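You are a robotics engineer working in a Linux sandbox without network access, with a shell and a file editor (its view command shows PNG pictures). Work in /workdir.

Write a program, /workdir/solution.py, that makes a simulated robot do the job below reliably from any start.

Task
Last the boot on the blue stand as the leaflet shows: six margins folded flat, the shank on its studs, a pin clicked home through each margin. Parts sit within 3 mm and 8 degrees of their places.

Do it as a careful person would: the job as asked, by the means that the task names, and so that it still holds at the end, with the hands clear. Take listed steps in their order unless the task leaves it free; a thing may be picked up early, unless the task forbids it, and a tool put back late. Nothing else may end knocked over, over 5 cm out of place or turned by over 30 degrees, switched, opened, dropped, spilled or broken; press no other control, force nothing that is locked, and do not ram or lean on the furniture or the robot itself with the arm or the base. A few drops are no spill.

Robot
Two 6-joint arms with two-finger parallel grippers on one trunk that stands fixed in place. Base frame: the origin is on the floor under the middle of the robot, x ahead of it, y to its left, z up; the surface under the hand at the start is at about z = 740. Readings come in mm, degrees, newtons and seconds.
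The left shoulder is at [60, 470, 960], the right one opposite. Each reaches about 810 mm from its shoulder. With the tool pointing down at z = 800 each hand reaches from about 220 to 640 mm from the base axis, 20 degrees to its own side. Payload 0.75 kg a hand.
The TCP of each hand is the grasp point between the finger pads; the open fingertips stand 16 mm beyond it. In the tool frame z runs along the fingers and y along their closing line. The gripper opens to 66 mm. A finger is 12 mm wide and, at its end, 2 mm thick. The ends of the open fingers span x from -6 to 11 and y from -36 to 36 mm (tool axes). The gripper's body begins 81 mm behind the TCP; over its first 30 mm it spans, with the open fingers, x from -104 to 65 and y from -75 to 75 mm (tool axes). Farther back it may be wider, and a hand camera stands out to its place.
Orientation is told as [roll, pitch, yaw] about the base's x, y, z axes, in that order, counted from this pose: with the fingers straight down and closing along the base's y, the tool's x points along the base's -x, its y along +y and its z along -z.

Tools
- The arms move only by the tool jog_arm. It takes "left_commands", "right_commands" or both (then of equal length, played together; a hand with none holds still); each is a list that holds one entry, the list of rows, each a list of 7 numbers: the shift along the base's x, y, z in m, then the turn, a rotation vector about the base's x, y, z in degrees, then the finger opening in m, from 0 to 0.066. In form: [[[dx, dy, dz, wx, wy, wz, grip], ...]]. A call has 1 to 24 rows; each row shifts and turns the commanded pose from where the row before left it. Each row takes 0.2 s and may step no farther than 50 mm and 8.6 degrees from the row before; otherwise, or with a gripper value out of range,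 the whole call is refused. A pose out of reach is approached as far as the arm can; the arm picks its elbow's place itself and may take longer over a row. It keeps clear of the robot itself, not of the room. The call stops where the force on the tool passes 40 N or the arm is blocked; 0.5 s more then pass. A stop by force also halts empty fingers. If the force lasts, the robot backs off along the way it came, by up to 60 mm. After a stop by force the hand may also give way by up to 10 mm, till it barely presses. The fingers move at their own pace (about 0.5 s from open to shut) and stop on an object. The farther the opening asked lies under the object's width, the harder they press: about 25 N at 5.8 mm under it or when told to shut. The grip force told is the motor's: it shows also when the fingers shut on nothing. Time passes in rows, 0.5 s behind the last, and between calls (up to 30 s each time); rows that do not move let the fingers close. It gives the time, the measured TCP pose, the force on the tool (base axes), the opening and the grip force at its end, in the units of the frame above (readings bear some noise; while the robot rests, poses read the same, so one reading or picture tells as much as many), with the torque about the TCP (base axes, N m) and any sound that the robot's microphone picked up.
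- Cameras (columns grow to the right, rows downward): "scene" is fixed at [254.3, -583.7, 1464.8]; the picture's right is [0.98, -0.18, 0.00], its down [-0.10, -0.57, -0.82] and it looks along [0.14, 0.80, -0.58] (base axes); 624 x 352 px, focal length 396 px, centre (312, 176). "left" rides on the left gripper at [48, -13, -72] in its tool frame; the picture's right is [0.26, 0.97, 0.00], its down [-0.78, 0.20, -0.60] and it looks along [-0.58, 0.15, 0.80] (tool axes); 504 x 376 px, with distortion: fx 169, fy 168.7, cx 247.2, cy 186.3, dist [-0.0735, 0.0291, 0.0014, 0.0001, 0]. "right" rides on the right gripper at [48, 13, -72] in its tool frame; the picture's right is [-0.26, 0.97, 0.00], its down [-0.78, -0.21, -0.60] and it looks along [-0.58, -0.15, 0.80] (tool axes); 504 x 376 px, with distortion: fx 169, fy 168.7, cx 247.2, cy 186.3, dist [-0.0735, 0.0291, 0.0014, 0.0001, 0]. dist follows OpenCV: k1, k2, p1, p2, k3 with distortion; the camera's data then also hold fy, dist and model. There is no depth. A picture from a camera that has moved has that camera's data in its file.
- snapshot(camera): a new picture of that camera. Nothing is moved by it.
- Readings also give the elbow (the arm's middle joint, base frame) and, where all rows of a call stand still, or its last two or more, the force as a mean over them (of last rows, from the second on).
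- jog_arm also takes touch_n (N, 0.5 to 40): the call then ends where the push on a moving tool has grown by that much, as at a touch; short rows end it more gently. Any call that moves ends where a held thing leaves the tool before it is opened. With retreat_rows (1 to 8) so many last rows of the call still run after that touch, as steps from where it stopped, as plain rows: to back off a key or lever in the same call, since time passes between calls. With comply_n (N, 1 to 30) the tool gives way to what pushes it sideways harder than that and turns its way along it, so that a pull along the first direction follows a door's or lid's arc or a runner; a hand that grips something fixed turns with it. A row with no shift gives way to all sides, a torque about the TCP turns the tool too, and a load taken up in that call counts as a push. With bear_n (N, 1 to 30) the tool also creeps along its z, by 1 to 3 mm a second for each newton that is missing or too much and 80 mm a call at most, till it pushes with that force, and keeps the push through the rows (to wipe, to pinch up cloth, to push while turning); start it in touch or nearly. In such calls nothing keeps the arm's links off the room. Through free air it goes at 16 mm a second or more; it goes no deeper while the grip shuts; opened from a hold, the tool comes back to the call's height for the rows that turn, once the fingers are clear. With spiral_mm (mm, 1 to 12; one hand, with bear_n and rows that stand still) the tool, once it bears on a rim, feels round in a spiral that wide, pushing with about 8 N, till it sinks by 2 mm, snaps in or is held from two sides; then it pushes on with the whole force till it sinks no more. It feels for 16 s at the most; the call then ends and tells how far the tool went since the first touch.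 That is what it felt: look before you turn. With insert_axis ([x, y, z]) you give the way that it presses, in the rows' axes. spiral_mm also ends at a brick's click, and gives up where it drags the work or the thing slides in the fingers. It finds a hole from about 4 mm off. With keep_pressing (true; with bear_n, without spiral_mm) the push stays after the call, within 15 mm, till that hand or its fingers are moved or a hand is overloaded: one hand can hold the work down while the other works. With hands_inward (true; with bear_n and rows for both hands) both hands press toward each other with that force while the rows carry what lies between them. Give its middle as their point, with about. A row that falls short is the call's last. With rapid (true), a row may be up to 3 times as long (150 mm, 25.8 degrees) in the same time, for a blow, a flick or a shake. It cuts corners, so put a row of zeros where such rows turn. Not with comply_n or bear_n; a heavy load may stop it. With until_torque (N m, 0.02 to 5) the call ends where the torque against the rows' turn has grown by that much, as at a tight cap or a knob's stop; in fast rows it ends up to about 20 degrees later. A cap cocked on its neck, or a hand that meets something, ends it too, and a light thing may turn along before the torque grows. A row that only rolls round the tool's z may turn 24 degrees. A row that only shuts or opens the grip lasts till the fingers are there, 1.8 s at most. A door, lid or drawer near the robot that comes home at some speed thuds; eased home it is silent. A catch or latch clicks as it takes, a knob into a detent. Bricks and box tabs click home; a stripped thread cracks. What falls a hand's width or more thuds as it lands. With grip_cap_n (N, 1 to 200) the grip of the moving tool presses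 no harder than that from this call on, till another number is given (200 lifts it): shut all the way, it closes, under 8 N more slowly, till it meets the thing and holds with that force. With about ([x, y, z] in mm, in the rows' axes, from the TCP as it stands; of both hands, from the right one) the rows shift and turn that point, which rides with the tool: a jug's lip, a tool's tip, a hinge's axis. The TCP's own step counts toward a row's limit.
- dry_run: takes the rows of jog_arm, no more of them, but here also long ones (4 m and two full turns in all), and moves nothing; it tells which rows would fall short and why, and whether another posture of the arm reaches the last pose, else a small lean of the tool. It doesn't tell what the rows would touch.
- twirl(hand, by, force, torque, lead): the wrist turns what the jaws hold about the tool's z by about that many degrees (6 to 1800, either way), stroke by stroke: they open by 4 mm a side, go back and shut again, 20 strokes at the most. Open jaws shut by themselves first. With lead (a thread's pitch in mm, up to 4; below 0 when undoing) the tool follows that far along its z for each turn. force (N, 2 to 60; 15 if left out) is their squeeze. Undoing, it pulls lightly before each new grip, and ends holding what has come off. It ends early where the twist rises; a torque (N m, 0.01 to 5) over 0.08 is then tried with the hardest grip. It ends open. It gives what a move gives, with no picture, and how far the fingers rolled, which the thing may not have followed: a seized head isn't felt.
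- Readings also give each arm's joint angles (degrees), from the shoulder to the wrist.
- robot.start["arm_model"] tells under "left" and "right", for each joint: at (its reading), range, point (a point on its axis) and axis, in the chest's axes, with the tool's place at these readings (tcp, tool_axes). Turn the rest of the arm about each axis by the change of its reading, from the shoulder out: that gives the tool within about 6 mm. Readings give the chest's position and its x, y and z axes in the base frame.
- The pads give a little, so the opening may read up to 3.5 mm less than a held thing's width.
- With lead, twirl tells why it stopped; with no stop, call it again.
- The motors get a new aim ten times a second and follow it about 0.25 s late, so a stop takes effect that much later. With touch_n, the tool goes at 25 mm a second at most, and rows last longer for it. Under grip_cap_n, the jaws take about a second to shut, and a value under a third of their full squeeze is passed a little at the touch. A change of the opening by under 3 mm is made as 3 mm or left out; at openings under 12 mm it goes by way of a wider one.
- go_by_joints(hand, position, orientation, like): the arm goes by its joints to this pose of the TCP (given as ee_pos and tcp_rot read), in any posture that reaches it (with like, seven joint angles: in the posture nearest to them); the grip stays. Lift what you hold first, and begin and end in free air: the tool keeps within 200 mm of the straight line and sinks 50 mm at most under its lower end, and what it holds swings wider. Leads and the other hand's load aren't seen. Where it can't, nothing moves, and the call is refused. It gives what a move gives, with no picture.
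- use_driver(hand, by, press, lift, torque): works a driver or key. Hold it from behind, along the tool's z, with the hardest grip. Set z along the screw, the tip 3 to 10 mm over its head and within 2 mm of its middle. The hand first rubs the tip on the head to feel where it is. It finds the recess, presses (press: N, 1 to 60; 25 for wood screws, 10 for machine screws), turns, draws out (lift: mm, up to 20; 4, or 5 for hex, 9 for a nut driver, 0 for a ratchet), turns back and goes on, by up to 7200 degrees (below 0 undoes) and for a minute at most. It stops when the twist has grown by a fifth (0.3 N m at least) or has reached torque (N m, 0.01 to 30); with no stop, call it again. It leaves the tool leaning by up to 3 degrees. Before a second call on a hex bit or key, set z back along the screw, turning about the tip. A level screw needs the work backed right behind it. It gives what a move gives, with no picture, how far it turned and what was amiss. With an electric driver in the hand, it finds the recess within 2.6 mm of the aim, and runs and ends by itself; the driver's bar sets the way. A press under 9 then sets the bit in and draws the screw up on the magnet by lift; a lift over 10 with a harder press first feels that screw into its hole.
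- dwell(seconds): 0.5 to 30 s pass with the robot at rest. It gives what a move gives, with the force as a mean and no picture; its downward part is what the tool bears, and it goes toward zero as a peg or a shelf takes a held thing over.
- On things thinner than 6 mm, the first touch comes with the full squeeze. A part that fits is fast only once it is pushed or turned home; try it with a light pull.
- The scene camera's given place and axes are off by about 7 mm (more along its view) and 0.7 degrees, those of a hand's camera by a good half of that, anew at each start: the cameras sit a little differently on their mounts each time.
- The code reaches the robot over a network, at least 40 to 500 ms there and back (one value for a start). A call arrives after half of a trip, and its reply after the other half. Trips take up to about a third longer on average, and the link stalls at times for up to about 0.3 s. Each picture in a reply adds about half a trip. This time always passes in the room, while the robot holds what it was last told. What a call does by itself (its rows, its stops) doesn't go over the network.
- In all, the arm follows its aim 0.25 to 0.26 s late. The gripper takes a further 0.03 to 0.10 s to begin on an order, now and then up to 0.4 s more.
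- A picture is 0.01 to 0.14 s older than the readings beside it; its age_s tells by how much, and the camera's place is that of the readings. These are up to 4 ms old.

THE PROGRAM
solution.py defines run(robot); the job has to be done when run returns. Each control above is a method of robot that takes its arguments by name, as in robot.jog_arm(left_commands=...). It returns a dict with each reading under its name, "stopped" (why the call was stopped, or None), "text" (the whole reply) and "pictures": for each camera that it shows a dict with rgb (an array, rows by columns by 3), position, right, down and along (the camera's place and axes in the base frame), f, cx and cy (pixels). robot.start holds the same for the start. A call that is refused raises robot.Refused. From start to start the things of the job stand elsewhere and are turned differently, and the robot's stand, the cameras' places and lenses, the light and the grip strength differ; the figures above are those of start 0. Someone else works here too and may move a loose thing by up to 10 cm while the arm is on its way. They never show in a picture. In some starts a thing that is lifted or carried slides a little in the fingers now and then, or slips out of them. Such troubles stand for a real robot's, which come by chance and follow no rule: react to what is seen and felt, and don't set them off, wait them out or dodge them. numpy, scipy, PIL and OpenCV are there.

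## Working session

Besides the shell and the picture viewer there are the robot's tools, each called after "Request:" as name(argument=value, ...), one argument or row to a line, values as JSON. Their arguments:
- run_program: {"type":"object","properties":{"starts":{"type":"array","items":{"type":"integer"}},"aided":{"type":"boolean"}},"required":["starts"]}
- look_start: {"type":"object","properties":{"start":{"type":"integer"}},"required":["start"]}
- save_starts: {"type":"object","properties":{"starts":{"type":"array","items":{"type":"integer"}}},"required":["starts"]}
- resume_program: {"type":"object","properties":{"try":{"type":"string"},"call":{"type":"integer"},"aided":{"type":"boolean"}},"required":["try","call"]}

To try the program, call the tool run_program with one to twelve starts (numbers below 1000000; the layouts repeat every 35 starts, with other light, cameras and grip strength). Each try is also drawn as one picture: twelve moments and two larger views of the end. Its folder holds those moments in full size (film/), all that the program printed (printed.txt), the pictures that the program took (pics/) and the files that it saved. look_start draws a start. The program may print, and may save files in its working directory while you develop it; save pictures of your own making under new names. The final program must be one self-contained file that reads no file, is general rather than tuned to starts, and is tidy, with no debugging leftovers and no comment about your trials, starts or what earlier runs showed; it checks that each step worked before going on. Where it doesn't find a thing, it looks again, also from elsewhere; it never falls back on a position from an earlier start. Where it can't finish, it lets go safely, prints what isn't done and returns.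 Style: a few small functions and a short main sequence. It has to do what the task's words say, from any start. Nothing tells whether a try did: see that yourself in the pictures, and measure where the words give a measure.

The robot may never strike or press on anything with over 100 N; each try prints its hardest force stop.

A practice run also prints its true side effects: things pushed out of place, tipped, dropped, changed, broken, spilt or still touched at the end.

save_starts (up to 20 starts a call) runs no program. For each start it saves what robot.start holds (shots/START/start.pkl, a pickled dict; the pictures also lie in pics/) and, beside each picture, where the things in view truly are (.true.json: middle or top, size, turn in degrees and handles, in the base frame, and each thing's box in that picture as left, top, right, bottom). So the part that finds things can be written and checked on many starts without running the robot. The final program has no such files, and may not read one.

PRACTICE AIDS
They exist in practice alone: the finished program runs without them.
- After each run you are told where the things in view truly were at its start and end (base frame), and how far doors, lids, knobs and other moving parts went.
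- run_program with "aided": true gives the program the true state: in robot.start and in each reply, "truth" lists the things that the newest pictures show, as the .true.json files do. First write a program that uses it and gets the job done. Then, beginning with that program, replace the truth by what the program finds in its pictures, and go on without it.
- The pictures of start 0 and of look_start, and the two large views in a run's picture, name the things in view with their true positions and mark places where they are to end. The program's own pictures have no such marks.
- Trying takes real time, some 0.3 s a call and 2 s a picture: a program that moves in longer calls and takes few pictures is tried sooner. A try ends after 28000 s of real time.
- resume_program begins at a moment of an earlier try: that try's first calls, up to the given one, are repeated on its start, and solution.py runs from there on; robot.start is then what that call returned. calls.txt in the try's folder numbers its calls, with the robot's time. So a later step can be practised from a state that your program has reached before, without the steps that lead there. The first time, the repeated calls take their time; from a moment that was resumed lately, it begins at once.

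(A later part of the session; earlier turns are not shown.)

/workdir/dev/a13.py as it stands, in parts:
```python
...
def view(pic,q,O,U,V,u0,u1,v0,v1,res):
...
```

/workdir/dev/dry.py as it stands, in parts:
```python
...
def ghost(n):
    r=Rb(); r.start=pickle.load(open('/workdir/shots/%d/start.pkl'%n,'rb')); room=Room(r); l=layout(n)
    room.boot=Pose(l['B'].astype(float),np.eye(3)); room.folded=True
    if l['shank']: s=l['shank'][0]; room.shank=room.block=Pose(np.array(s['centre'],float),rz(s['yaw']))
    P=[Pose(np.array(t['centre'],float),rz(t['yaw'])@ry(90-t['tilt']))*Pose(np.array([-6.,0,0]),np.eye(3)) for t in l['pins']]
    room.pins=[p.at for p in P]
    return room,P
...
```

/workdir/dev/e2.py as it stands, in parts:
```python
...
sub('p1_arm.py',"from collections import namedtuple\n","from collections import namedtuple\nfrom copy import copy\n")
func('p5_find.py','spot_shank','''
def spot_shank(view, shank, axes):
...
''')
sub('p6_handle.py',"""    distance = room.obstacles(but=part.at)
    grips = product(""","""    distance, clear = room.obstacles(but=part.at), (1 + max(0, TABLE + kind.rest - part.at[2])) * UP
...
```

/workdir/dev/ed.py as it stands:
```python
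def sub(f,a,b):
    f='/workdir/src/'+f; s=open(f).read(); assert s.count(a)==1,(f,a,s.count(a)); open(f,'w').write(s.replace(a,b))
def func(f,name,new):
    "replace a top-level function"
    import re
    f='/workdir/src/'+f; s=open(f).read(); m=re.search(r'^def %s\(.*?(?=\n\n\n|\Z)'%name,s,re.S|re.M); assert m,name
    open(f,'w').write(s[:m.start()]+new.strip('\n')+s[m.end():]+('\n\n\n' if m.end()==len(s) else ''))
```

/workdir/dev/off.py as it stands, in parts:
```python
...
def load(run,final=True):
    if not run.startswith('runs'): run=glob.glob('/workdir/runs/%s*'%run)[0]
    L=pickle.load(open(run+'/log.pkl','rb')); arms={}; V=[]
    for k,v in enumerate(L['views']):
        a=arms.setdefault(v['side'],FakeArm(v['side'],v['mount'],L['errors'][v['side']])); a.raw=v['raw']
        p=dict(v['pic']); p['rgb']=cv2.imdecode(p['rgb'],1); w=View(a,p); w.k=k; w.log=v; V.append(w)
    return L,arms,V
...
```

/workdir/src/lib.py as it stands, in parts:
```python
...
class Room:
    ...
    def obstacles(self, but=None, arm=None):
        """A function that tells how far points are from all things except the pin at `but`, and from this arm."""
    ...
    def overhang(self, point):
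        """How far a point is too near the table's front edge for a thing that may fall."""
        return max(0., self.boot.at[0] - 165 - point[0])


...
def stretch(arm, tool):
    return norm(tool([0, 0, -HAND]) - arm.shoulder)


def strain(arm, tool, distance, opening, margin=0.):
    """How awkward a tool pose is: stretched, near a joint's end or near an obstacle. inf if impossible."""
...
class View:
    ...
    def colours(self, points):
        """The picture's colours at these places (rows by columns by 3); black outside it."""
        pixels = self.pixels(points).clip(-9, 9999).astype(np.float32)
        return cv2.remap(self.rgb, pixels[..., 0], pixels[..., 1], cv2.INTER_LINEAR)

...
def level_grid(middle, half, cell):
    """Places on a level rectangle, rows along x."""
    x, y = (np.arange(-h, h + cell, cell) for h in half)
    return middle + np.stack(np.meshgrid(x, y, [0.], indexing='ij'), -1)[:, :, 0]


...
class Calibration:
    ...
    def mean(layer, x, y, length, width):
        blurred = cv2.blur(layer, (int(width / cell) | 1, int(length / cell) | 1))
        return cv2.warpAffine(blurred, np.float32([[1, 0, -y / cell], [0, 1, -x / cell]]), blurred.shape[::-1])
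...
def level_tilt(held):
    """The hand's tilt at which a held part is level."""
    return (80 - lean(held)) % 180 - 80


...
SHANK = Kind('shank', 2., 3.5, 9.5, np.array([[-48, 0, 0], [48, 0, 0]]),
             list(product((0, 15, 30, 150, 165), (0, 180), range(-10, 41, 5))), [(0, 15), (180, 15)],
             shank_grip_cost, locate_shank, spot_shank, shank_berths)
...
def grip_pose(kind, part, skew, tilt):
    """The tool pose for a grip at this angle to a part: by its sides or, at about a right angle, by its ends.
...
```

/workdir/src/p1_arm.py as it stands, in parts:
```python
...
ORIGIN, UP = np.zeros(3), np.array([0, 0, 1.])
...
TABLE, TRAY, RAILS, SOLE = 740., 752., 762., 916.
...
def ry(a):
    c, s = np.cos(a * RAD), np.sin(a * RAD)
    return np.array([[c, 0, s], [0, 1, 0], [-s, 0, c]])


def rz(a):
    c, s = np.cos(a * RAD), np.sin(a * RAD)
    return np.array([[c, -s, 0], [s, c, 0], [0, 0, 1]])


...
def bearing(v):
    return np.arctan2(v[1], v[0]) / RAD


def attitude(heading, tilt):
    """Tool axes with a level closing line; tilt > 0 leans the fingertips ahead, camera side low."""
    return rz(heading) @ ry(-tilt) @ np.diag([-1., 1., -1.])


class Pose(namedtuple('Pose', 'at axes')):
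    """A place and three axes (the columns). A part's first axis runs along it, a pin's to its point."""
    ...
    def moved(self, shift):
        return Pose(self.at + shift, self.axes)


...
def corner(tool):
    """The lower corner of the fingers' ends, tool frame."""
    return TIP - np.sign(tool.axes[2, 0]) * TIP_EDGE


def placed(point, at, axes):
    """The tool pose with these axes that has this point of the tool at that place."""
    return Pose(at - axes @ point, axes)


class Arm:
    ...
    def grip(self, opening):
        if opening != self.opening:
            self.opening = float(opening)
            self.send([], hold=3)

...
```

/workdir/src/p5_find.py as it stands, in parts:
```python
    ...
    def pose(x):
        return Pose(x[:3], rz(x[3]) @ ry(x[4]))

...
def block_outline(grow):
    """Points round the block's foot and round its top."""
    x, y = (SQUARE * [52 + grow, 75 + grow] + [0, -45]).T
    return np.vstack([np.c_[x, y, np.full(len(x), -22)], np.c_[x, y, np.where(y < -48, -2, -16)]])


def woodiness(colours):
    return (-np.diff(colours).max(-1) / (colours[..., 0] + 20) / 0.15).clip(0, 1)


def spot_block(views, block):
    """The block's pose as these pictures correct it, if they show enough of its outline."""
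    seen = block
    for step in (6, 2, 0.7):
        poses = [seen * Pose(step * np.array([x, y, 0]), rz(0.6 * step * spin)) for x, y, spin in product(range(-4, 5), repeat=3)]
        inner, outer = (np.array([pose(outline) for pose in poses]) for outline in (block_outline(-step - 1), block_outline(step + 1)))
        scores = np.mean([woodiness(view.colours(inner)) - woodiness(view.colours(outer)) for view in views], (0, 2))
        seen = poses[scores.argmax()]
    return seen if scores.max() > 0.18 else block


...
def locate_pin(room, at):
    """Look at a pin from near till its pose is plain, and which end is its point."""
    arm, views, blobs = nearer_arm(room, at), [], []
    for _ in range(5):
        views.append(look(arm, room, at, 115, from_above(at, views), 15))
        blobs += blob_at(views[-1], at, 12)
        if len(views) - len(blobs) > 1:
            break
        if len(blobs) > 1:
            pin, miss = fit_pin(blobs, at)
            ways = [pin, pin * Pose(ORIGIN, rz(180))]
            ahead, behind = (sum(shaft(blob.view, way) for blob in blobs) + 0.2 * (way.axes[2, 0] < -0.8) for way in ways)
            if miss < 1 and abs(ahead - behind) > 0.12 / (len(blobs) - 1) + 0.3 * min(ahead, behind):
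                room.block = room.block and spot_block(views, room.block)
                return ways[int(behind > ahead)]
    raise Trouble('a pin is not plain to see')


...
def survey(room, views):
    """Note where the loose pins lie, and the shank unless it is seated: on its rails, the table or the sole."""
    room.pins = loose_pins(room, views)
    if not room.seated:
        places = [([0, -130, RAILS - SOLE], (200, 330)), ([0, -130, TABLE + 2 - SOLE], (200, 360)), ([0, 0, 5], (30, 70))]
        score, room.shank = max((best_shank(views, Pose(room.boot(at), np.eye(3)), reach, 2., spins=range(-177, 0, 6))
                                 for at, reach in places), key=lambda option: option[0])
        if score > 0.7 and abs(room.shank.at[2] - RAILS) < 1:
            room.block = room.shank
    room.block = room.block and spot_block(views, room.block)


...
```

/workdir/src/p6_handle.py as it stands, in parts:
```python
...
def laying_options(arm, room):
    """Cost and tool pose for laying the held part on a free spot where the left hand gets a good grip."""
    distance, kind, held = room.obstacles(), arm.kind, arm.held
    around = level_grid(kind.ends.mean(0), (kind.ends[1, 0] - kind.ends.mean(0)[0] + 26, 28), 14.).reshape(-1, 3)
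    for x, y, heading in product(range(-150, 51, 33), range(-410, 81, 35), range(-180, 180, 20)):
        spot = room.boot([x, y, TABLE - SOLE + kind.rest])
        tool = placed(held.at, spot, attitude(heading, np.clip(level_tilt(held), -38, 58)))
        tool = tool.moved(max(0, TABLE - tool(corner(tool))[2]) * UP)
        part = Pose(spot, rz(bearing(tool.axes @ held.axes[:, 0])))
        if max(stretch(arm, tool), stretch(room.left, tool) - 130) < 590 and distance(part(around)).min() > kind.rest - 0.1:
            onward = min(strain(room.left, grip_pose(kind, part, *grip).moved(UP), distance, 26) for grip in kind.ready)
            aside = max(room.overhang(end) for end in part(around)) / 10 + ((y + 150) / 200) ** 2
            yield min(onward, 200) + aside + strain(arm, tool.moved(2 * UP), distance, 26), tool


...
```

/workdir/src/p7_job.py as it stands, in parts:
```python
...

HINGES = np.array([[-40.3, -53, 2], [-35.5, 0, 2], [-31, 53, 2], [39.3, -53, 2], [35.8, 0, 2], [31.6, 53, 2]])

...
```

```bash
cd /workdir/dev && grep -n HINGES ../src/p*.py | cut -c1-120; cat dry.py; cat > r27.py <<'E'
from off import *
import time
L,arms,V=load('038_start613')
from dry import ghost
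room=ghost(18)
room=room[0] if isinstance(room,tuple) else room
room.boot=Pose(*L['boot']); room.folded=True
room.pins=[np.array(p,float) for p in [[570.0, -186.0, 746.0], [500.0, -175.0, 747.0], [320.0, 159.0, 747.0], [310.0, 42.0, 746.0], [338.0, -57.0, 747.0], [347.0, 62.0, 746.0]]]
room.block=Pose(np.array([497.6,-70.9,762.]),rz(-91))
for a in room.arms: a.error=L['errors'][a.side]
arm=room.right; arm.kind=SHANK; arm.held=Pose(np.array([0,0,12.5]),ry(25))
def opts(half,xs,ys,hs,ready):
    distance, kind, held = room.obstacles(), arm.kind, arm.held
    around = level_grid(kind.ends.mean(0), half, 14.).reshape(-1, 3)
    for x, y, heading in product(xs,ys,hs):
        spot = room.boot([x, y, TABLE - SOLE + kind.rest])
        tool = placed(held.at, spot, attitude(heading, np.clip(level_tilt(held), -38, 58)))
        tool = tool.moved(max(0, TABLE - tool(corner(tool))[2]) * UP)
        part = Pose(spot, rz(bearing(tool.axes @ held.axes[:, 0])))
        if max(stretch(arm, tool), stretch(room.left, tool) - 130) < 590 and distance(part(around)).min() > kind.rest - 0.1:
            onward = min(strain(room.left, grip_pose(kind, part, *grip).moved(UP), distance, 26) for grip in ready)
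            aside = max(room.overhang(end) for end in part(around)) / 10 + ((y + 150) / 200) ** 2
            yield round(min(onward, 200) + aside + strain(arm, tool.moved(2 * UP), distance, 26),1), round(onward,1), spot[:2].round().tolist(), heading
X,Y,H=range(-150, 51, 33), range(-410, 81, 35), range(-180, 180, 20)
for name,a in dict(now=((74,28),X,Y,H,SHANK.ready),small=((63,21),X,Y,H,SHANK.ready),fine=((63,21),range(-160,51,20),range(-410,81,20),range(-180,180,15),SHANK.ready),
   grips=((63,21),X,Y,H,[(0,15),(180,15),(0,25),(180,25),(0,5),(180,5)])).items():
    t=time.time(); o=sorted(opts(*a)); print(name,len(o),o[:5],round(time.time()-t,1))
E
timeout 300 python r27.py
```

```text
../src/p7_job.py:3:HINGES = np.array([[-40.3, -53, 2], [-35.5, 0, 2], [-31, 53, 2], [39.3, -53, 2], [35.8, 0, 2], [31.6,
../src/p7_job.py:24:    arm, inward = room.left, np.array([-np.sign(HINGES[k, 0]), 0, 0])
../src/p7_job.py:25:    outside, over, down = (room.boot(HINGES[k] + ahead * inward + height * UP) for ahead, height in 
# dry run of the planning with a perfect fake robot
from off import *
from lay import layout
import time,json
class Rb: pass
def ghost(n):
    r=Rb(); r.start=pickle.load(open('/workdir/shots/%d/start.pkl'%n,'rb')); room=Room(r); l=layout(n)
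    room.boot=Pose(l['B'].astype(float),np.eye(3)); room.folded=True
    if l['shank']: s=l['shank'][0]; room.shank=room.block=Pose(np.array(s['centre'],float),rz(s['yaw']))
    P=[Pose(np.array(t['centre'],float),rz(t['yaw'])@ry(90-t['tilt']))*Pose(np.array([-6.,0,0]),np.eye(3)) for t in l['pins']]
    room.pins=[p.at for p in P]
    return room,P
def att(t): return 'h%.0f t%.0f' % (bearing(np.cross(t.axes[:, 1], UP)), np.arcsin(np.clip(-t.axes[2, 0], -1, 1)) / RAD)
if __name__=='__main__':
  for n in map(int,sys.argv[1:]):
    room,P=ghost(n); out=[]; t=time.time()
    for kind,p in [(SHANK,room.shank)]*(room.shank is not None)+[(PIN,p) for p in P]:
        try:
            c,arm,tool,ready=cheapest(grip_options(room,kind,p),'none'); s='%s%s %s %.0f'%(arm.side[0],'!' if ready else '',att(tool),c)
            if not ready and len(out)<2:
                arm.kind,arm.held=kind,in_hand(tool,p); c,t2=cheapest(laying_options(arm,room),'nolay'); s+=' lay %s %s %.0f'%((t2*arm.held).at[:2].round(),att(t2),c); arm.held=None
        except Trouble as e: s='%s %s'%(e,p.at.round())
        out.append(s)
    print(n,' | '.join(out),'%.0fs'%(time.time()-t))
now 42 [(np.float64(14.8), np.float64(1.8), [321.0, 115.0], 20), (np.float64(200.9), inf, [352.0, -165.0], -80), (np.float64(200.9), inf, [385.0, -165.0], -40), (np.float64(201.1), inf, [385.0, -165.0], 0), (np.float64(201.3), inf, [352.0, -200.0], -100)] 0.1
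small 85 [(np.float64(3.5), np.float64(1.9), [353.0, 10.0], 0), (np.float64(4.4), np.float64(2.8), [353.0, 10.0], 40), (np.float64(6.5), np.float64(4.6), [353.0, 10.0], 20), (np.float64(6.7), np.float64(1.8), [320.0, 10.0], 0), (np.float64(7.0), np.float64(1.8), [320.0, 10.0], 20)] 0.1
fine 374 [(np.float64(4.4), np.float64(2.3), [350.0, 5.0], 45), (np.float64(5.3), np.float64(3.1), [350.0, 5.0], 15), (np.float64(5.4), np.float64(3.3), [350.0, 25.0], 30), (np.float64(5.6), np.float64(3.5), [350.0, 5.0], 30), (np.float64(6.1), np.float64(1.8), [330.0, 5.0], 15)] 0.5
grips 85 [(np.float64(2.5), np.float64(0.9), [353.0, 10.0], 0), (np.float64(3.1), np.float64(1.2), [353.0, 10.0], 20), (np.float64(4.4), np.float64(2.8), [353.0, 10.0], 40), (np.float64(5.2), np.float64(1.2), [319.0, -95.0], -60), (np.float64(5.2), np.float64(1.2), [319.0, -95.0], 120)] 0.2
```

```bash
cd /workdir/dev && python - <<'E'
from ed import *
sub('p7_job.py','''HINGES = np.array([[-40.3, -53, 2], [-35.5, 0, 2], [-31, 53, 2], [39.3, -53, 2], [35.8, 0, 2], [31.6, 53, 2]])''',
'''# Where each margin is folded: on its hinge and beside its eyelet, in which a fingertip would catch.
HINGES = np.array([[-39.4, -43, 2], [-34.6, 10, 2], [-31.8, 43, 2], [38.6, -43, 2], [35, 10, 2], [32.4, 43, 2]])''')
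sub('p6_handle.py','''    """Cost and tool pose for laying the held part on a free spot where the left hand gets a good grip."""''',
'''    """Cost and tool pose for laying the held part on a free spot, a roomy one if it can be, where the left hand gets a good grip."""''')
sub('p6_handle.py','''    for x, y, heading in product(range(-150, 51, 33), range(-410, 81, 35), range(-180, 180, 20)):''',
'''    for x, y, heading, share in product(range(-150, 51, 33), range(-410, 81, 35), range(-180, 180, 20), (1, 0.75)):''')
sub('p6_handle.py','''distance(part(around)).min() > kind.rest - 0.1:''','''distance(part(around * share)).min() > kind.rest - 0.1:''')
sub('p6_handle.py','''+ ((y + 150) / 200) ** 2
''','''+ ((y + 150) / 200) ** 2 + 60 * (1 - share)
''')
func('p5_find.py','spot_block','''
def spot_block(room, views, guess):
    """Note the block's pose as these pictures correct a guess, if they show enough of its outline."""
    seen = guess
    for step in (6, 2, 0.7):
        poses = [seen * Pose(step * np.array([x, y, 0]), rz(0.6 * step * spin)) for x, y, spin in product(range(-4, 5), repeat=3)]
        inner, outer = (np.array([pose(outline) for pose in poses]) for outline in (block_outline(-step - 1), block_outline(step + 1)))
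        scores = np.mean([woodiness(view.colours(inner)) - woodiness(view.colours(outer)) for view in views], (0, 2))
        seen = poses[scores.argmax()]
    room.block = seen if scores.max() > 0.18 else room.block or guess
''')
sub('p5_find.py','''                room.block = room.block and spot_block(views, room.block)
''','''                if room.block:
                    spot_block(room, views, room.block)
''')
sub('p5_find.py','''            room.block = room.shank
    room.block = room.block and spot_block(views, room.block)
''','''            spot_block(room, views, room.shank)
    if room.block:
        spot_block(room, views, room.block)
''')
E
cd .. && ./mk.sh src/t2.py; grep -n '' runs/038_start474/printed.txt | grep 'survey\|take\|lay_down\|locate_pin\|attempt\|shift_b\|rake \|spot_pin' | grep -v ' at \[' | sed 's/shaft \[[^]]*\]//' | cut -c1-175 | sed -n '1,200p' | awk 'NR<=22 || NR>=52' | head -75
```

```text
5:[57 123s] survey v26 shank [542.7  -5.  762. ] y-81 e0 block [544.6  -4.1 762. ] y-83 e0 pins [[641.0, 68.0, 746.0], [447.0, -126.0, 746.0], [507.0, 17.0, 752.0], [355.0, 5.
19:[135 284s] locate_pin v33 [642.6  70.4 744.4] y94 e0  TRUE [644.0, 73.0, 746.0] y100.0 t90
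20:[144 300s] shift_block h77 t45 tip [482.3 -10.2 785.2]
24:[173 364s] survey v46 shank [513.1  -9.7 762. ] y-81 e0 block [513.6  -9.  762. ] y-83 e0 pins [[446.0, -127.0, 746.0], [641.0, 68.0, 746.0], [478.0, 13.0, 753.0], [355.0, 
30:[186 404s]   TROUBLE in locate_pin a pin is not plain to see
31:gather, attempt 1: a pin is not plain to see
35:[218 472s] survey v64 shank [513.1  -9.7 762. ] y-81 e0 block [514.3  -8.9 762. ] y-83 e0 pins [[478.0, 13.0, 754.0], [447.0, -126.0, 747.0], [641.0, 68.0, 747.0], [348.0, 
40:[227 500s] locate_pin v68 [642.8  70.6 744.6] y92 e0  TRUE [644.0, 73.0, 746.0] y100.0 t90
46:[248 543s] take right h-84 t-42 w12.2 held [34.8  0.  39.3] a-138 TRUE [517.0, -9.0, 762.0] y-84.0 t0
47:[248 543s] cheapest cost 36.3 (the rake does not reach the pin)
50:[278 610s] rake [643.  71. 745.]
54:[315 691s] survey v84 shank [512.8  -7.7 762. ] y-81 e0 block [514.2  -8.9 762. ] y-83 e0 pins [[478.0, 13.0, 754.0], [447.0, -126.0, 747.0], [348.0, 211.0, 747.0], [375.0,
58:[322 714s] locate_pin v87 [611.8  63.5 743.8] y76 e0  TRUE [615.0, 66.0, 746.0] y168.0 t90
64:[341 753s] take right h-84 t-42 w12.2 held [35.3  0.  39.1] a-138 TRUE [517.0, -8.0, 762.0] y-84.0 t0
65:[341 753s] cheapest cost 14.6 (the rake does not reach the pin)
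69:[381 844s] rake [612.  63. 744.]
73:[420 926s] survey v103 shank [514.   -6.8 762. ] y-87 e0 block [514.2  -8.7 762. ] y-83 e0 pins [[478.0, 13.0, 755.0], [447.0, -126.0, 747.0], [348.0, 211.0, 747.0], [375.0
74:[425 943s] locate_pin v105 [580.8  39.4 745.9] y87 e0  TRUE [584.0, 44.0, 746.0] y-2.0 t90
80:[448 982s] take right h-84 t-42 w12.1 held [34.8  0.  39.2] a-138 TRUE [519.0, -7.0, 762.0] y-84.0 t0
84:[484 1058s] rake [581.  39. 746.]
88:[523 1140s] survey v121 shank [513.9  -4.8 762. ] y-87 e0 block [514.2  -8.  762. ] y-83 e0 pins [[478.0, 14.0, 754.0], [554.0, -12.0, 747.0], [447.0, -126.0, 747.0], [348.
95:[541 1184s] take right h81 t40 w11.9 held [ 3.6  0.  14.9] a-40 TRUE [519.0, -5.0, 762.0] y-84.0 t0
184:[898 1879s] locate_pin v165 [553.6 -11.7 747. ] y117 e0  TRUE [554.0, -7.0, 746.0] y27.0 t90
186:[901 1887s] spot_pin v166 by [-1.   1.8  0. ] 
188:[910 1899s] take NOT HELD right h72 t45
189:[916 1917s] locate_pin v168 [553.8 -11.7 746.8] y118 e0  TRUE [554.0, -7.0, 746.0] y27.0 t90
191:[918 1922s] spot_pin v169 by [0.5 1.  0. ] 
193:[929 1936s] take NOT HELD right h38 t35
194:[935 1952s] locate_pin v171 [553.7 -11.4 746.8] y116 e0  TRUE [554.0, -7.0, 746.0] y26.0 t90
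196:[938 1961s] spot_pin v172 by [-0.  -0.3  0. ] 
198:[946 1972s] take NOT HELD right h-109 t-35
199:[951 1983s] locate_pin v174 [554.6 -11.  746.5] y114 e0  TRUE [555.0, -7.0, 746.0] y24.0 t90
201:[953 1987s] spot_pin v175 by [0.5 0.2 0. ] 
203:[962 1999s] take NOT HELD right h14 t35
204:[968 2015s] locate_pin v177 [555.3 -10.7 746.7] y111 e0  TRUE [556.0, -6.0, 746.0] y21.0 t90
206:set_pin, attempt 1: the left hand gets no good grip on the pin
208:[1002 2086s] survey v190 shank [513.9  -4.8 762. ] y-87 e0 block [516.3  -4.6 762. ] y-83 e0 pins [[555.0, -11.0, 745.0], [480.0, 17.0, 753.0]]
210:[1009 2112s] locate_pin v192 [479.   17.1 752. ] y84 e0  TRUE [483.0, 22.0, 752.0] y-1.0 t90
212:[1012 2123s] spot_pin v193 by [ 0.  -0.5  0. ] 
214:[1024 2139s] take left h-176 t-25 w30.4 held [ 1.4  3.9 10.4] a23 TRUE [483.0, 22.0, 752.0] y-1.0 t90
216:[1031 2153s] lay_down left h-179 t-22 [393.2 162.5 746. ] y79 e0
217:[1036 2166s] locate_pin v195 [392.3 161.  746.5] y85 e0  TRUE [397.0, 166.0, 746.0] y-6.0 t90
218:[1039 2176s] spot_pin v196 by [ 0.3 -0.5  0. ] 
220:[1051 2192s] take left h-107 t-35 w10.4 held [ 4.1  0.  12.7] a35 TRUE [397.0, 166.0, 746.0] y-6.0 t90
226:[1079 2249s] locate_pin v201 [555.1 -11.  746.4] y110 e0  TRUE [556.0, -6.0, 746.0] y21.0 t90
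228:[1081 2252s] spot_pin v202 by [-0.2  0.8  0. ] 
230:[1090 2265s] take NOT HELD right h65 t45
231:[1096 2282s] locate_pin v204 [555.1 -10.4 746.5] y110 e0  TRUE [556.0, -6.0, 746.0] y21.0 t90
233:[1098 2286s] spot_pin v205 by [0.3 0.3 0. ] 
235:[1112 2304s] take NOT HELD right h10 t35
236:[1120 2326s] locate_pin v208 [556.  -10.5 747.2] y104 e0  TRUE [557.0, -6.0, 746.0] y18.0 t90
238:[1123 2335s] spot_pin v209 by [ 0.2 -0.   0. ] 
240:[1142 2360s] take right h-156 t-35 w18.9 held [-5.2  8.2  5.8] a39 TRUE [557.0, -6.0, 746.0] y18.0 t90
242:[1150 2380s] lay_down right h-0 t-39 [361.6 -81.9 746. ] y-100 e0
243:[1157 2401s] locate_pin v211 [364.3 -89.8 747.6] y-89 e0  TRUE [368.0, -96.0, 746.0] y180.0 t90
244:[1160 2410s] spot_pin v212 by [-0.5 -0.   0. ] 
246:[1169 2423s] take left h91 t-35 w10.6 held [ 1.6 -0.  11.3] a35 TRUE [368.0, -96.0, 746.0] y180.0 t90
255:[1224 2526s] survey v230 shank [513.9  -4.8 762. ] y-87 e0 block [509.3   7.1 762. ] y-80 e0 pins []
256:[1238 2549s] shift_block h100 t20 tip [408.2 -12.3 775.2]
259:[1267 2610s] survey v243 shank [513.9  -4.8 762. ] y-87 e0 block [539.8  18.7 762. ] y-79 e0 pins []
```

Request:
run_program(
  starts=[700,701,703,704,705,706,707,708,710,711,712,713],
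  aided=true,
)

```text
start 700: the program ran to its end; ended at 1009 s after 554 calls; force stops 0; side effects: none; picture: runs/039_start700/film.png
truly, at the start (base frame, mm): steel shank middle [493.0, 30.0, 762.0], turned -90.0 degrees; red lasting pin middle [311.0, 7.0, 746.0], turned 83.0 degrees; red lasting pin middle [574.0, 115.0, 746.0], turned -91.0 degrees; red lasting pin middle [384.0, -57.0, 746.0], turned 104.0 degrees; red lasting pin middle [323.0, 118.0, 746.0], turned -60.0 degrees; red lasting pin middle [454.0, -105.0, 746.0], turned -177.0 degrees; red lasting pin middle [297.0, 186.0, 746.0], turned 150.0 degrees; near heel margin middle [434.0, 327.0, 926.0], turned to 77.1 degrees (shut 0.0, open 80.0); near waist margin middle [430.0, 274.0, 926.0], turned to 75.9 degrees (shut 0.0, open 80.0); far heel margin middle [492.0, 327.0, 926.0], turned to 74.5 degrees (shut 0.0, open 80.0); near ball margin middle [424.0, 221.0, 926.0], turned to 77.9 degrees (shut 0.0, open 80.0); far waist margin middle [496.0, 274.0, 926.0], turned to 74.1 degrees (shut 0.0, open 80.0); far ball margin middle [500.0, 221.0, 926.0], turned to 76.6 degrees (shut 0.0, open 80.0); pin block middle [448.0, 30.0, 750.0], turned -90.0 degrees; orange heel lift middle [460.0, -220.0, 744.0], turned -88.0 degrees; brown heel lift middle [369.0, -310.0, 744.0], turned -100.0 degrees
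truly, at the end (base frame, mm): steel shank middle [463.0, 294.0, 919.0], turned 90.0 degrees; red lasting pin middle [487.0, 274.0, 923.0], turned 100.0 degrees; red lasting pin middle [434.0, 221.0, 923.0], turned 114.0 degrees; red lasting pin middle [439.0, 274.0, 923.0], turned 78.0 degrees; red lasting pin middle [483.0, 327.0, 923.0], turned 97.0 degrees; red lasting pin middle [443.0, 327.0, 923.0], turned 130.0 degrees; red lasting pin middle [490.0, 221.0, 923.0], turned 91.0 degrees; near heel margin middle [441.0, 327.0, 917.0], turned to -0.0 degrees (shut 0.0, open 80.0); far heel margin middle [485.0, 327.0, 917.0], turned to -0.0 degrees (shut 0.0, open 80.0); near waist margin middle [437.0, 273.0, 917.0], turned to -0.0 degrees (shut 0.0, open 80.0); far waist margin middle [489.0, 273.0, 917.0], turned to -0.0 degrees (shut 0.0, open 80.0); near ball margin middle [432.0, 221.0, 917.0], turned to -0.0 degrees (shut 0.0, open 80.0); press bar middle [338.0, -495.0, 746.0], turned -90.0 degrees; far ball margin middle [493.0, 221.0, 917.0], turned to -0.0 degrees (shut 0.0, open 80.0); orange flannel middle [404.0, 660.0, 759.0], its own corners [[318.0, 655.0, 741.0], [412.0, 591.0, 742.0], [508.0, 658.0, 742.0], [341.0, 747.0, 745.0]], 30% lying open; brown heel lift middle [369.0, -310.0, 744.0], turned -100.0 degrees
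truly, parts that move: near heel margin turns from 0 (shut) to 80 (open) degrees: 77.1 at the start, -0 to 77.1 on the way, -0 at the end; near waist margin turns from 0 (shut) to 80 (open) degrees: 75.9 at the start, -0 to 75.9 on the way, -0 at the end; far heel margin turns from 0 (shut) to 80 (open) degrees: 74.5 at the start, -0 to 74.5 on the way, -0 at the end; near ball margin turns from 0 (shut) to 80 (open) degrees: 77.9 at the start, -0 to 77.9 on the way, -0 at the end; far waist margin turns from 0 (shut) to 80 (open) degrees: 74.1 at the start, -0 to 74.1 on the way, -0 at the end; far ball margin turns from 0 (shut) to 80 (open) degrees: 76.6 at the start, -0 to 76.6 on the way, -0 at the end
.0 t90
[525 966s] spot_pin v75 by [-0.  -0.2  0. ] at [447.7 328.3 957.5] TRUE [443.0, 326.0, 958.0] y129.0 t1
[535 977s] spot_pin v76 by [ 0.2 -0.7 -0. ] at [446.8 329.3 927.4] TRUE [443.0, 327.0, 928.0] y130.0 t1
[539 982s] TEXT ['heard: snap']
[540 983s]   depth -0.9
[540 983s] pin_sinks True h-90 t54 from [0.3 0.9] to [0.7 1. ] 6:7.8 9:5.4 12:4.7 15:4.1 18:3.6 21:3.0 24:-0.5 21:-0.6
[549 999s] final [[20.7, 52.0, 12.4], [-23.9, -0.8, 12.5], [-20.6, 52.4, 13.5], [23.4, 0.0, 14.5], [26.9, -53.9, 12.2], [-28.7, -53.7, 12.8]]
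[554 1009s] DONE
[554 1009s] END real 628 s, cpu 38 s, 80 pictures

start 701: the program ran to its end; ended at 1255 s after 650 calls; force stops 0; side effects: none; picture: runs/039_start701/film.png
truly, at the start (base frame, mm): steel shank middle [400.0, 52.0, 762.0], turned -68.0 degrees; red lasting pin middle [528.0, -72.0, 746.0], turned 35.0 degrees; red lasting pin middle [402.0, -85.0, 746.0], turned 10.0 degrees; red lasting pin middle [443.0, 55.0, 746.0], turned 11.0 degrees; red lasting pin middle [325.0, 104.0, 746.0], turned 66.0 degrees; near ball margin middle [424.0, 221.0, 926.0], turned to 77.9 degrees (shut 0.0, open 80.0); near waist margin middle [430.0, 274.0, 926.0], turned to 75.9 degrees (shut 0.0, open 80.0); near heel margin middle [434.0, 327.0, 926.0], turned to 77.1 degrees (shut 0.0, open 80.0); far waist margin middle [496.0, 274.0, 926.0], turned to 74.1 degrees (shut 0.0, open 80.0); far ball margin middle [500.0, 221.0, 926.0], turned to 76.6 degrees (shut 0.0, open 80.0); far heel margin middle [492.0, 327.0, 926.0], turned to 74.5 degrees (shut 0.0, open 80.0); pin block middle [359.0, 35.0, 750.0], turned -68.0 degrees; orange heel lift middle [460.0, -220.0, 744.0], turned -88.0 degrees; brown heel lift middle [369.0, -310.0, 744.0], turned -100.0 degrees
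truly, at the end (base frame, mm): steel shank middle [464.0, 294.0, 919.0], turned 90.0 degrees; red lasting pin middle [443.0, 327.0, 923.0], turned 54.0 degrees; red lasting pin middle [483.0, 327.0, 923.0], turned 99.0 degrees; red lasting pin middle [434.0, 221.0, 923.0], turned 174.0 degrees; red lasting pin middle [491.0, 221.0, 923.0], turned 57.0 degrees; red lasting pin middle [487.0, 274.0, 923.0], turned 79.0 degrees; red lasting pin middle [439.0, 274.0, 923.0], turned 150.0 degrees; near heel margin middle [441.0, 327.0, 917.0], turned to -0.0 degrees (shut 0.0, open 80.0); far heel margin middle [485.0, 327.0, 917.0], turned to -0.0 degrees (shut 0.0, open 80.0); near waist margin middle [437.0, 273.0, 917.0], turned to -0.0 degrees (shut 0.0, open 80.0); far waist margin middle [489.0, 273.0, 917.0], turned to -0.0 degrees (shut 0.0, open 80.0); near ball margin middle [432.0, 221.0, 917.0], turned to -0.0 degrees (shut 0.0, open 80.0); press bar middle [338.0, -495.0, 746.0], turned -90.0 degrees; far ball margin middle [493.0, 221.0, 917.0], turned to -0.0 degrees (shut 0.0, open 80.0); brown heel lift middle [369.0, -310.0, 744.0], turned -100.0 degrees; orange heel lift middle [370.0, -680.0, 744.0], turned -83.0 degrees
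truly, parts that move: near ball margin turns from 0 (shut) to 80 (open) degrees: 77.9 at the start, -0 to 77.9 on the way, -0 at the end; near waist margin turns from 0 (shut) to 80 (open) degrees: 75.9 at the start, -0 to 75.9 on the way, -0 at the end; near heel margin turns from 0 (shut) to 80 (open) degrees: 77.1 at the start, -0 to 77.1 on the way, -0 at the end; far waist margin turns from 0 (shut) to 80 (open) degrees: 74.1 at the start, -0 to 74.1 on the way, -0 at the end; far ball margin turns from 0 (shut) to 80 (open) degrees: 76.6 at the start, -0 to 76.6 on the way, -0 at the end; far heel margin turns from 0 (shut) to 80 (open) degrees: 74.5 at the start, -0 to 74.5 on the way, -0 at the end

[619 1206s]   depth 10.0
[619 1206s] pin_sinks False h-89 t56 from [-1.   1.1] to [-0.8  0.9] 6:9.8 9:9.8 12:9.8
[632 1221s] spot_pin v98 by [0. 0. 0.] at [438.7 324.  926.8] TRUE [443.0, 327.0, 928.0] y54.0 t0
[635 1226s] TEXT ['heard: snap']
[636 1228s]   depth -1.5
[636 1228s] pin_sinks True h-90 t55 from [ 1.1 -1. ] to [ 0.  -1.3] 6:6.5 9:4.4 12:3.7 15:3.0 18:2.2 21:-0.5 21:-1.5
[645 1245s] final [[24.5, -0.4, 11.9], [21.0, 53.5, 12.2], [-24.0, -0.9, 11.8], [27.7, -53.4, 12.0], [-20.5, 53.3, 12.4], [-28.9, -55.5, 10.8]]
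[650 1255s] DONE
[650 1255s] END real 764 s, cpu 46 s, 102 pictures

start 703: the program ran to its end; ended at 1017 s after 570 calls; force stops 0; side effects: none; picture: runs/039_start703/film.png
truly, at the start (base frame, mm): steel shank middle [493.0, -70.0, 762.0], turned -90.0 degrees; red lasting pin middle [341.0, -69.0, 746.0], turned -125.0 degrees; red lasting pin middle [371.0, 76.0, 746.0], turned 164.0 degrees; red lasting pin middle [288.0, 126.0, 746.0], turned -6.0 degrees; red lasting pin middle [383.0, -195.0, 746.0], turned 23.0 degrees; red lasting pin middle [310.0, -169.0, 746.0], turned 146.0 degrees; red lasting pin middle [481.0, -193.0, 746.0], turned 19.0 degrees; near ball margin middle [424.0, 121.0, 926.0], turned to 77.9 degrees (shut 0.0, open 80.0); near waist margin middle [430.0, 174.0, 926.0], turned to 75.9 degrees (shut 0.0, open 80.0); near heel margin middle [434.0, 227.0, 926.0], turned to 77.1 degrees (shut 0.0, open 80.0); far ball margin middle [500.0, 121.0, 926.0], turned to 76.6 degrees (shut 0.0, open 80.0); far waist margin middle [496.0, 174.0, 926.0], turned to 74.1 degrees (shut 0.0, open 80.0); far heel margin middle [492.0, 227.0, 926.0], turned to 74.5 degrees (shut 0.0, open 80.0); pin block middle [448.0, -70.0, 750.0], turned -90.0 degrees; orange heel lift middle [460.0, -320.0, 744.0], turned -88.0 degrees; brown heel lift middle [369.0, -410.0, 744.0], turned -100.0 degrees
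truly, at the end (base frame, mm): steel shank middle [463.0, 193.0, 919.0], turned -90.0 degrees; red lasting pin middle [483.0, 227.0, 923.0], turned 77.0 degrees; red lasting pin middle [434.0, 121.0, 923.0], turned 101.0 degrees; red lasting pin middle [490.0, 121.0, 923.0], turned 101.0 degrees; red lasting pin middle [439.0, 174.0, 923.0], turned 35.0 degrees; red lasting pin middle [487.0, 174.0, 923.0], turned 102.0 degrees; red lasting pin middle [443.0, 227.0, 923.0], turned 127.0 degrees; near heel margin middle [441.0, 227.0, 917.0], turned to -0.0 degrees (shut 0.0, open 80.0); orange flannel middle [404.0, 560.0, 759.0], its own corners [[318.0, 555.0, 741.0], [412.0, 491.0, 742.0], [508.0, 558.0, 742.0], [341.0, 647.0, 745.0]], 30% lying open; far heel margin middle [485.0, 227.0, 917.0], turned to -0.0 degrees (shut 0.0, open 80.0); brown heel lift middle [369.0, -410.0, 744.0], turned -100.0 degrees; near waist margin middle [437.0, 173.0, 917.0], turned to -0.0 degrees (shut 0.0, open 80.0); press bar middle [338.0, -595.0, 746.0], turned -90.0 degrees; far waist margin middle [489.0, 173.0, 917.0], turned to -0.0 degrees (shut 0.0, open 80.0); near ball margin middle [432.0, 121.0, 917.0], turned to -0.0 degrees (shut 0.0, open 80.0); orange heel lift middle [460.0, -320.0, 744.0], turned -88.0 degrees
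truly, parts that move: near ball margin turns from 0 (shut) to 80 (open) degrees: 77.9 at the start, -0 to 77.9 on the way, -0 at the end; near waist margin turns from 0 (shut) to 80 (open) degrees: 75.9 at the start, -0 to 75.9 on the way, -0 at the end; near heel margin turns from 0 (shut) to 80 (open) degrees: 77.1 at the start, -0 to 77.1 on the way, -0 at the end; far ball margin turns from 0 (shut) to 80 (open) degrees: 76.6 at the start, -0 to 76.6 on the way, -0 at the end; far waist margin turns from 0 (shut) to 80 (open) degrees: 74.1 at the start, -0 to 74.1 on the way, -0 at the end; far heel margin turns from 0 (shut) to 80 (open) degrees: 74.5 at the start, -0 to 74.5 on the way, -0 at the end
03.0, 746.0] y-10.0 t90
[546 983s] spot_pin v82 by [ 1.8 -0.3  0. ] at [441.9 226.6 954.5] TRUE [442.0, 224.0, 955.0] y127.0 t1
[554 991s] spot_pin v83 by [-0.2 -0.2 -0. ] at [443.  228.4 925.8] TRUE [443.0, 227.0, 927.0] y128.0 t2
[555 992s] TEXT ['heard: snap']
[556 994s]   depth -1.0
[556 994s] pin_sinks True h-91 t54 from [ 0.8 -0.2] to [0.8 0.7] 6:6.5 9:3.5 12:2.5 15:-1.2 15:-1.2
[565 1008s] final [[21.0, 52.5, 11.9], [24.4, -0.6, 11.9], [-23.8, -0.4, 12.3], [-20.1, 52.3, 13.2], [-28.7, -54.9, 10.8], [27.6, -53.8, 11.9]]
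[570 1017s] DONE
[570 1017s] END real 633 s, cpu 40 s, 87 pictures

start 704: the program ran to its end; ended at 1074 s after 610 calls; force stops 0; side effects: none; picture: runs/039_start704/film.png
truly, at the start (base frame, mm): steel shank middle [493.0, -20.0, 762.0], turned -90.0 degrees; red lasting pin middle [356.0, 155.0, 746.0], turned 66.0 degrees; red lasting pin middle [409.0, 109.0, 751.0], turned -180.0 degrees; red lasting pin middle [346.0, 8.0, 746.0], turned -81.0 degrees; red lasting pin middle [589.0, -49.0, 746.0], turned -121.0 degrees; red lasting pin middle [291.0, -65.0, 746.0], turned 150.0 degrees; red lasting pin middle [550.0, -133.0, 746.0], turned -33.0 degrees; near ball margin middle [424.0, 171.0, 926.0], turned to 77.9 degrees (shut 0.0, open 80.0); near waist margin middle [430.0, 224.0, 926.0], turned to 75.9 degrees (shut 0.0, open 80.0); near heel margin middle [434.0, 277.0, 926.0], turned to 77.1 degrees (shut 0.0, open 80.0); far ball margin middle [500.0, 171.0, 926.0], turned to 76.6 degrees (shut 0.0, open 80.0); far waist margin middle [496.0, 224.0, 926.0], turned to 74.1 degrees (shut 0.0, open 80.0); far heel margin middle [492.0, 277.0, 926.0], turned to 74.5 degrees (shut 0.0, open 80.0); pin block middle [448.0, -20.0, 750.0], turned -90.0 degrees; orange heel lift middle [460.0, -270.0, 744.0], turned -88.0 degrees; brown heel lift middle [369.0, -360.0, 744.0], turned -100.0 degrees
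truly, at the end (base frame, mm): steel shank middle [463.0, 243.0, 919.0], turned -90.0 degrees; red lasting pin middle [434.0, 171.0, 923.0], turned 85.0 degrees; red lasting pin middle [439.0, 224.0, 923.0], turned 101.0 degrees; red lasting pin middle [487.0, 224.0, 923.0], turned 98.0 degrees; red lasting pin middle [483.0, 277.0, 923.0], turned 106.0 degrees; red lasting pin middle [490.0, 172.0, 923.0], turned 80.0 degrees; red lasting pin middle [443.0, 277.0, 923.0], turned 168.0 degrees; near heel margin middle [441.0, 277.0, 917.0], turned to -0.0 degrees (shut 0.0, open 80.0); far heel margin middle [485.0, 277.0, 917.0], turned to -0.0 degrees (shut 0.0, open 80.0); near waist margin middle [437.0, 223.0, 917.0], turned to -0.0 degrees (shut 0.0, open 80.0); far waist margin middle [489.0, 223.0, 917.0], turned to -0.0 degrees (shut 0.0, open 80.0); press bar middle [338.0, -545.0, 746.0], turned -90.0 degrees; near ball margin middle [432.0, 171.0, 917.0], turned to -0.0 degrees (shut 0.0, open 80.0); brown heel lift middle [369.0, -360.0, 744.0], turned -100.0 degrees; far ball margin middle [493.0, 171.0, 917.0], turned to -0.0 degrees (shut 0.0, open 80.0); orange heel lift middle [460.0, -270.0, 744.0], turned -88.0 degrees
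truly, parts that move: near ball margin turns from 0 (shut) to 80 (open) degrees: 77.9 at the start, -0 to 77.9 on the way, -0 at the end; near waist margin turns from 0 (shut) to 80 (open) degrees: 75.9 at the start, -0 to 75.9 on the way, -0 at the end; near heel margin turns from 0 (shut) to 80 (open) degrees: 77.1 at the start, -0 to 77.1 on the way, -0 at the end; far ball margin turns from 0 (shut) to 80 (open) degrees: 76.6 at the start, -0 to 76.6 on the way, -0 at the end; far waist margin turns from 0 (shut) to 80 (open) degrees: 74.1 at the start, -0 to 74.1 on the way, -0 at the end; far heel margin turns from 0 (shut) to 80 (open) degrees: 74.5 at the start, -0 to 74.5 on the way, -0 at the end
] y130.0 t90
[582 1034s] spot_pin v94 by [ 3.2  0.5 -0. ] at [449.1 275.1 952.6] TRUE [445.0, 275.0, 953.0] y169.0 t2
[592 1044s] spot_pin v95 by [0. 0. 0.] at [446.4 277.3 927.1] TRUE [443.0, 277.0, 928.0] y169.0 t2
[595 1048s] TEXT ['heard: snap']
[596 1050s]   depth -0.8
[596 1050s] pin_sinks True h-90 t56 from [0.1 1.3] to [0.1 0.9] 6:7.9 9:5.2 12:4.1 15:3.6 18:0.9 21:-0.7 21:-0.8
[605 1065s] final [[24.3, -1.0, 11.8], [-23.7, -1.0, 12.2], [-20.2, 53.1, 13.2], [20.4, 52.4, 13.0], [26.9, -52.8, 12.1], [-29.0, -54.5, 12.3]]
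[610 1074s] DONE
[610 1074s] END real 679 s, cpu 39 s, 99 pictures

start 705: the program ran to its end; ended at 1375 s after 724 calls; force stops 0; side effects: none; picture: runs/039_start705/film.png
truly, at the start (base frame, mm): steel shank middle [493.0, -70.0, 762.0], turned -90.0 degrees; red lasting pin middle [477.0, 14.0, 750.0], turned -97.0 degrees; red lasting pin middle [355.0, 57.0, 746.0], turned -36.0 degrees; red lasting pin middle [370.0, 107.0, 746.0], turned 81.0 degrees; red lasting pin middle [478.0, -180.0, 746.0], turned -116.0 degrees; red lasting pin middle [402.0, -227.0, 746.0], turned 95.0 degrees; near ball margin middle [424.0, 121.0, 926.0], turned to 77.9 degrees (shut 0.0, open 80.0); near waist margin middle [430.0, 174.0, 926.0], turned to 75.9 degrees (shut 0.0, open 80.0); near heel margin middle [434.0, 227.0, 926.0], turned to 77.1 degrees (shut 0.0, open 80.0); far ball margin middle [500.0, 121.0, 926.0], turned to 76.6 degrees (shut 0.0, open 80.0); far waist margin middle [496.0, 174.0, 926.0], turned to 74.1 degrees (shut 0.0, open 80.0); far heel margin middle [492.0, 227.0, 926.0], turned to 74.5 degrees (shut 0.0, open 80.0); orange heel lift middle [460.0, -320.0, 744.0], turned -88.0 degrees; pin block middle [448.0, -70.0, 750.0], turned -90.0 degrees; brown heel lift middle [369.0, -410.0, 744.0], turned -100.0 degrees; black top piece middle [548.0, -320.0, 744.0], turned -98.0 degrees
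truly, at the end (base frame, mm): steel shank middle [463.0, 194.0, 919.0], turned -90.0 degrees; red lasting pin middle [434.0, 121.0, 923.0], turned 37.0 degrees; red lasting pin middle [490.0, 122.0, 923.0], turned 85.0 degrees; red lasting pin middle [487.0, 174.0, 923.0], turned 149.0 degrees; red lasting pin middle [443.0, 227.0, 923.0], turned 83.0 degrees; red lasting pin middle [439.0, 175.0, 923.0], turned 99.0 degrees; red lasting pin middle [483.0, 227.0, 923.0], turned 125.0 degrees; near heel margin middle [441.0, 227.0, 917.0], turned to -0.0 degrees (shut 0.0, open 80.0); orange flannel middle [404.0, 560.0, 759.0], its own corners [[318.0, 555.0, 741.0], [412.0, 491.0, 742.0], [508.0, 558.0, 742.0], [341.0, 647.0, 745.0]], 30% lying open; far heel margin middle [485.0, 227.0, 917.0], turned to -0.0 degrees (shut 0.0, open 80.0); near waist margin middle [437.0, 173.0, 917.0], turned to -0.0 degrees (shut 0.0, open 80.0); brown heel lift middle [369.0, -410.0, 744.0], turned -100.0 degrees; press bar middle [338.0, -595.0, 746.0], turned -90.0 degrees; far waist margin middle [489.0, 173.0, 917.0], turned to -0.0 degrees (shut 0.0, open 80.0); near ball margin middle [432.0, 121.0, 917.0], turned to -0.0 degrees (shut 0.0, open 80.0); orange heel lift middle [460.0, -320.0, 744.0], turned -88.0 degrees
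truly, parts that move: near ball margin turns from 0 (shut) to 80 (open) degrees: 77.9 at the start, -0 to 77.9 on the way, -0 at the end; near waist margin turns from 0 (shut) to 80 (open) degrees: 75.9 at the start, -0 to 75.9 on the way, -0 at the end; near heel margin turns from 0 (shut) to 80 (open) degrees: 77.1 at the start, -0 to 77.1 on the way, -0 at the end; far ball margin turns from 0 (shut) to 80 (open) degrees: 76.6 at the start, -0 to 76.6 on the way, -0 at the end; far waist margin turns from 0 (shut) to 80 (open) degrees: 74.1 at the start, -0 to 74.1 on the way, -0 at the end; far heel margin turns from 0 (shut) to 80 (open) degrees: 74.5 at the start, -0 to 74.5 on the way, -0 at the end
57.0, 746.0] y-10.0 t90
[697 1334s] spot_pin v105 by [0. 0. 0.] at [440.4 225.6 954.2] TRUE [442.0, 225.0, 955.0] y82.0 t1
[708 1346s] spot_pin v106 by [ 0.3 -0.5 -0. ] at [441.1 227.4 925.6] TRUE [443.0, 227.0, 927.0] y83.0 t1
[709 1348s] TEXT ['heard: snap']
[710 1349s]   depth -1.3
[710 1349s] pin_sinks True h-89 t56 from [-0.2  0.4] to [0.  0.8] 6:5.2 9:3.5 12:2.8 15:-1.1 15:-1.1
[719 1365s] final [[20.2, 52.5, 12.0], [23.4, -0.9, 12.3], [-24.3, -0.0, 12.4], [-20.5, 52.9, 13.6], [-28.7, -54.3, 11.3], [27.0, -53.3, 12.2]]
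[724 1374s] DONE
[724 1374s] END real 821 s, cpu 49 s, 110 pictures

start 706: the program ran to its end; ended at 1089 s after 609 calls; force stops 0; side effects: none; picture: runs/039_start706/film.png
truly, at the start (base frame, mm): steel shank middle [477.0, -109.0, 762.0], turned -100.0 degrees; red lasting pin middle [473.0, -2.0, 746.0], turned -29.0 degrees; red lasting pin middle [537.0, -149.0, 746.0], turned 179.0 degrees; red lasting pin middle [301.0, 117.0, 746.0], turned -9.0 degrees; red lasting pin middle [568.0, -148.0, 746.0], turned -91.0 degrees; red lasting pin middle [562.0, -59.0, 746.0], turned 24.0 degrees; near ball margin middle [424.0, 121.0, 926.0], turned to 77.9 degrees (shut 0.0, open 80.0); near waist margin middle [430.0, 174.0, 926.0], turned to 75.9 degrees (shut 0.0, open 80.0); near heel margin middle [434.0, 227.0, 926.0], turned to 77.1 degrees (shut 0.0, open 80.0); far ball margin middle [500.0, 121.0, 926.0], turned to 76.6 degrees (shut 0.0, open 80.0); far waist margin middle [496.0, 174.0, 926.0], turned to 74.1 degrees (shut 0.0, open 80.0); far heel margin middle [492.0, 227.0, 926.0], turned to 74.5 degrees (shut 0.0, open 80.0); pin block middle [433.0, -102.0, 750.0], turned -100.0 degrees; orange heel lift middle [460.0, -320.0, 744.0], turned -88.0 degrees; brown heel lift middle [369.0, -410.0, 744.0], turned -100.0 degrees; black top piece middle [548.0, -320.0, 744.0], turned -98.0 degrees
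truly, at the end (base frame, mm): steel shank middle [463.0, 193.0, 919.0], turned -90.0 degrees; red lasting pin middle [483.0, 227.0, 923.0], turned 82.0 degrees; red lasting pin middle [434.0, 121.0, 923.0], turned 34.0 degrees; red lasting pin middle [487.0, 175.0, 923.0], turned 101.0 degrees; red lasting pin middle [491.0, 122.0, 923.0], turned 81.0 degrees; red lasting pin middle [443.0, 227.0, 923.0], turned 85.0 degrees; red lasting pin middle [439.0, 175.0, 923.0], turned 103.0 degrees; near heel margin middle [441.0, 227.0, 917.0], turned to -0.0 degrees (shut 0.0, open 80.0); far heel margin middle [485.0, 227.0, 917.0], turned to -0.0 degrees (shut 0.0, open 80.0); brown heel lift middle [369.0, -410.0, 744.0], turned -100.0 degrees; near waist margin middle [437.0, 173.0, 917.0], turned to -0.0 degrees (shut 0.0, open 80.0); press bar middle [338.0, -595.0, 746.0], turned -90.0 degrees; far waist margin middle [489.0, 173.0, 917.0], turned to -0.0 degrees (shut 0.0, open 80.0); near ball margin middle [432.0, 121.0, 917.0], turned to -0.0 degrees (shut 0.0, open 80.0); orange heel lift middle [460.0, -320.0, 744.0], turned -88.0 degrees; far ball margin middle [493.0, 121.0, 917.0], turned to -0.0 degrees (shut 0.0, open 80.0)
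truly, parts that move: near ball margin turns from 0 (shut) to 80 (open) degrees: 77.9 at the start, -0 to 77.9 on the way, -0 at the end; near waist margin turns from 0 (shut) to 80 (open) degrees: 75.9 at the start, -0 to 75.9 on the way, -0 at the end; near heel margin turns from 0 (shut) to 80 (open) degrees: 77.1 at the start, -0 to 77.1 on the way, -0 at the end; far ball margin turns from 0 (shut) to 80 (open) degrees: 76.6 at the start, -0 to 76.6 on the way, -0 at the end; far waist margin turns from 0 (shut) to 80 (open) degrees: 74.1 at the start, -0 to 74.1 on the way, -0 at the end; far heel margin turns from 0 (shut) to 80 (open) degrees: 74.5 at the start, -0 to 74.5 on the way, -0 at the end
0
[581 1050s] spot_pin v86 by [ 0.  -0.2 -0. ] at [445.9 222.9 955.6] TRUE [444.0, 224.0, 955.0] y91.0 t1
[590 1059s] spot_pin v87 by [-1.2 -0.5 -0. ] at [444.6 225.  927.6] TRUE [443.0, 227.0, 928.0] y88.0 t2
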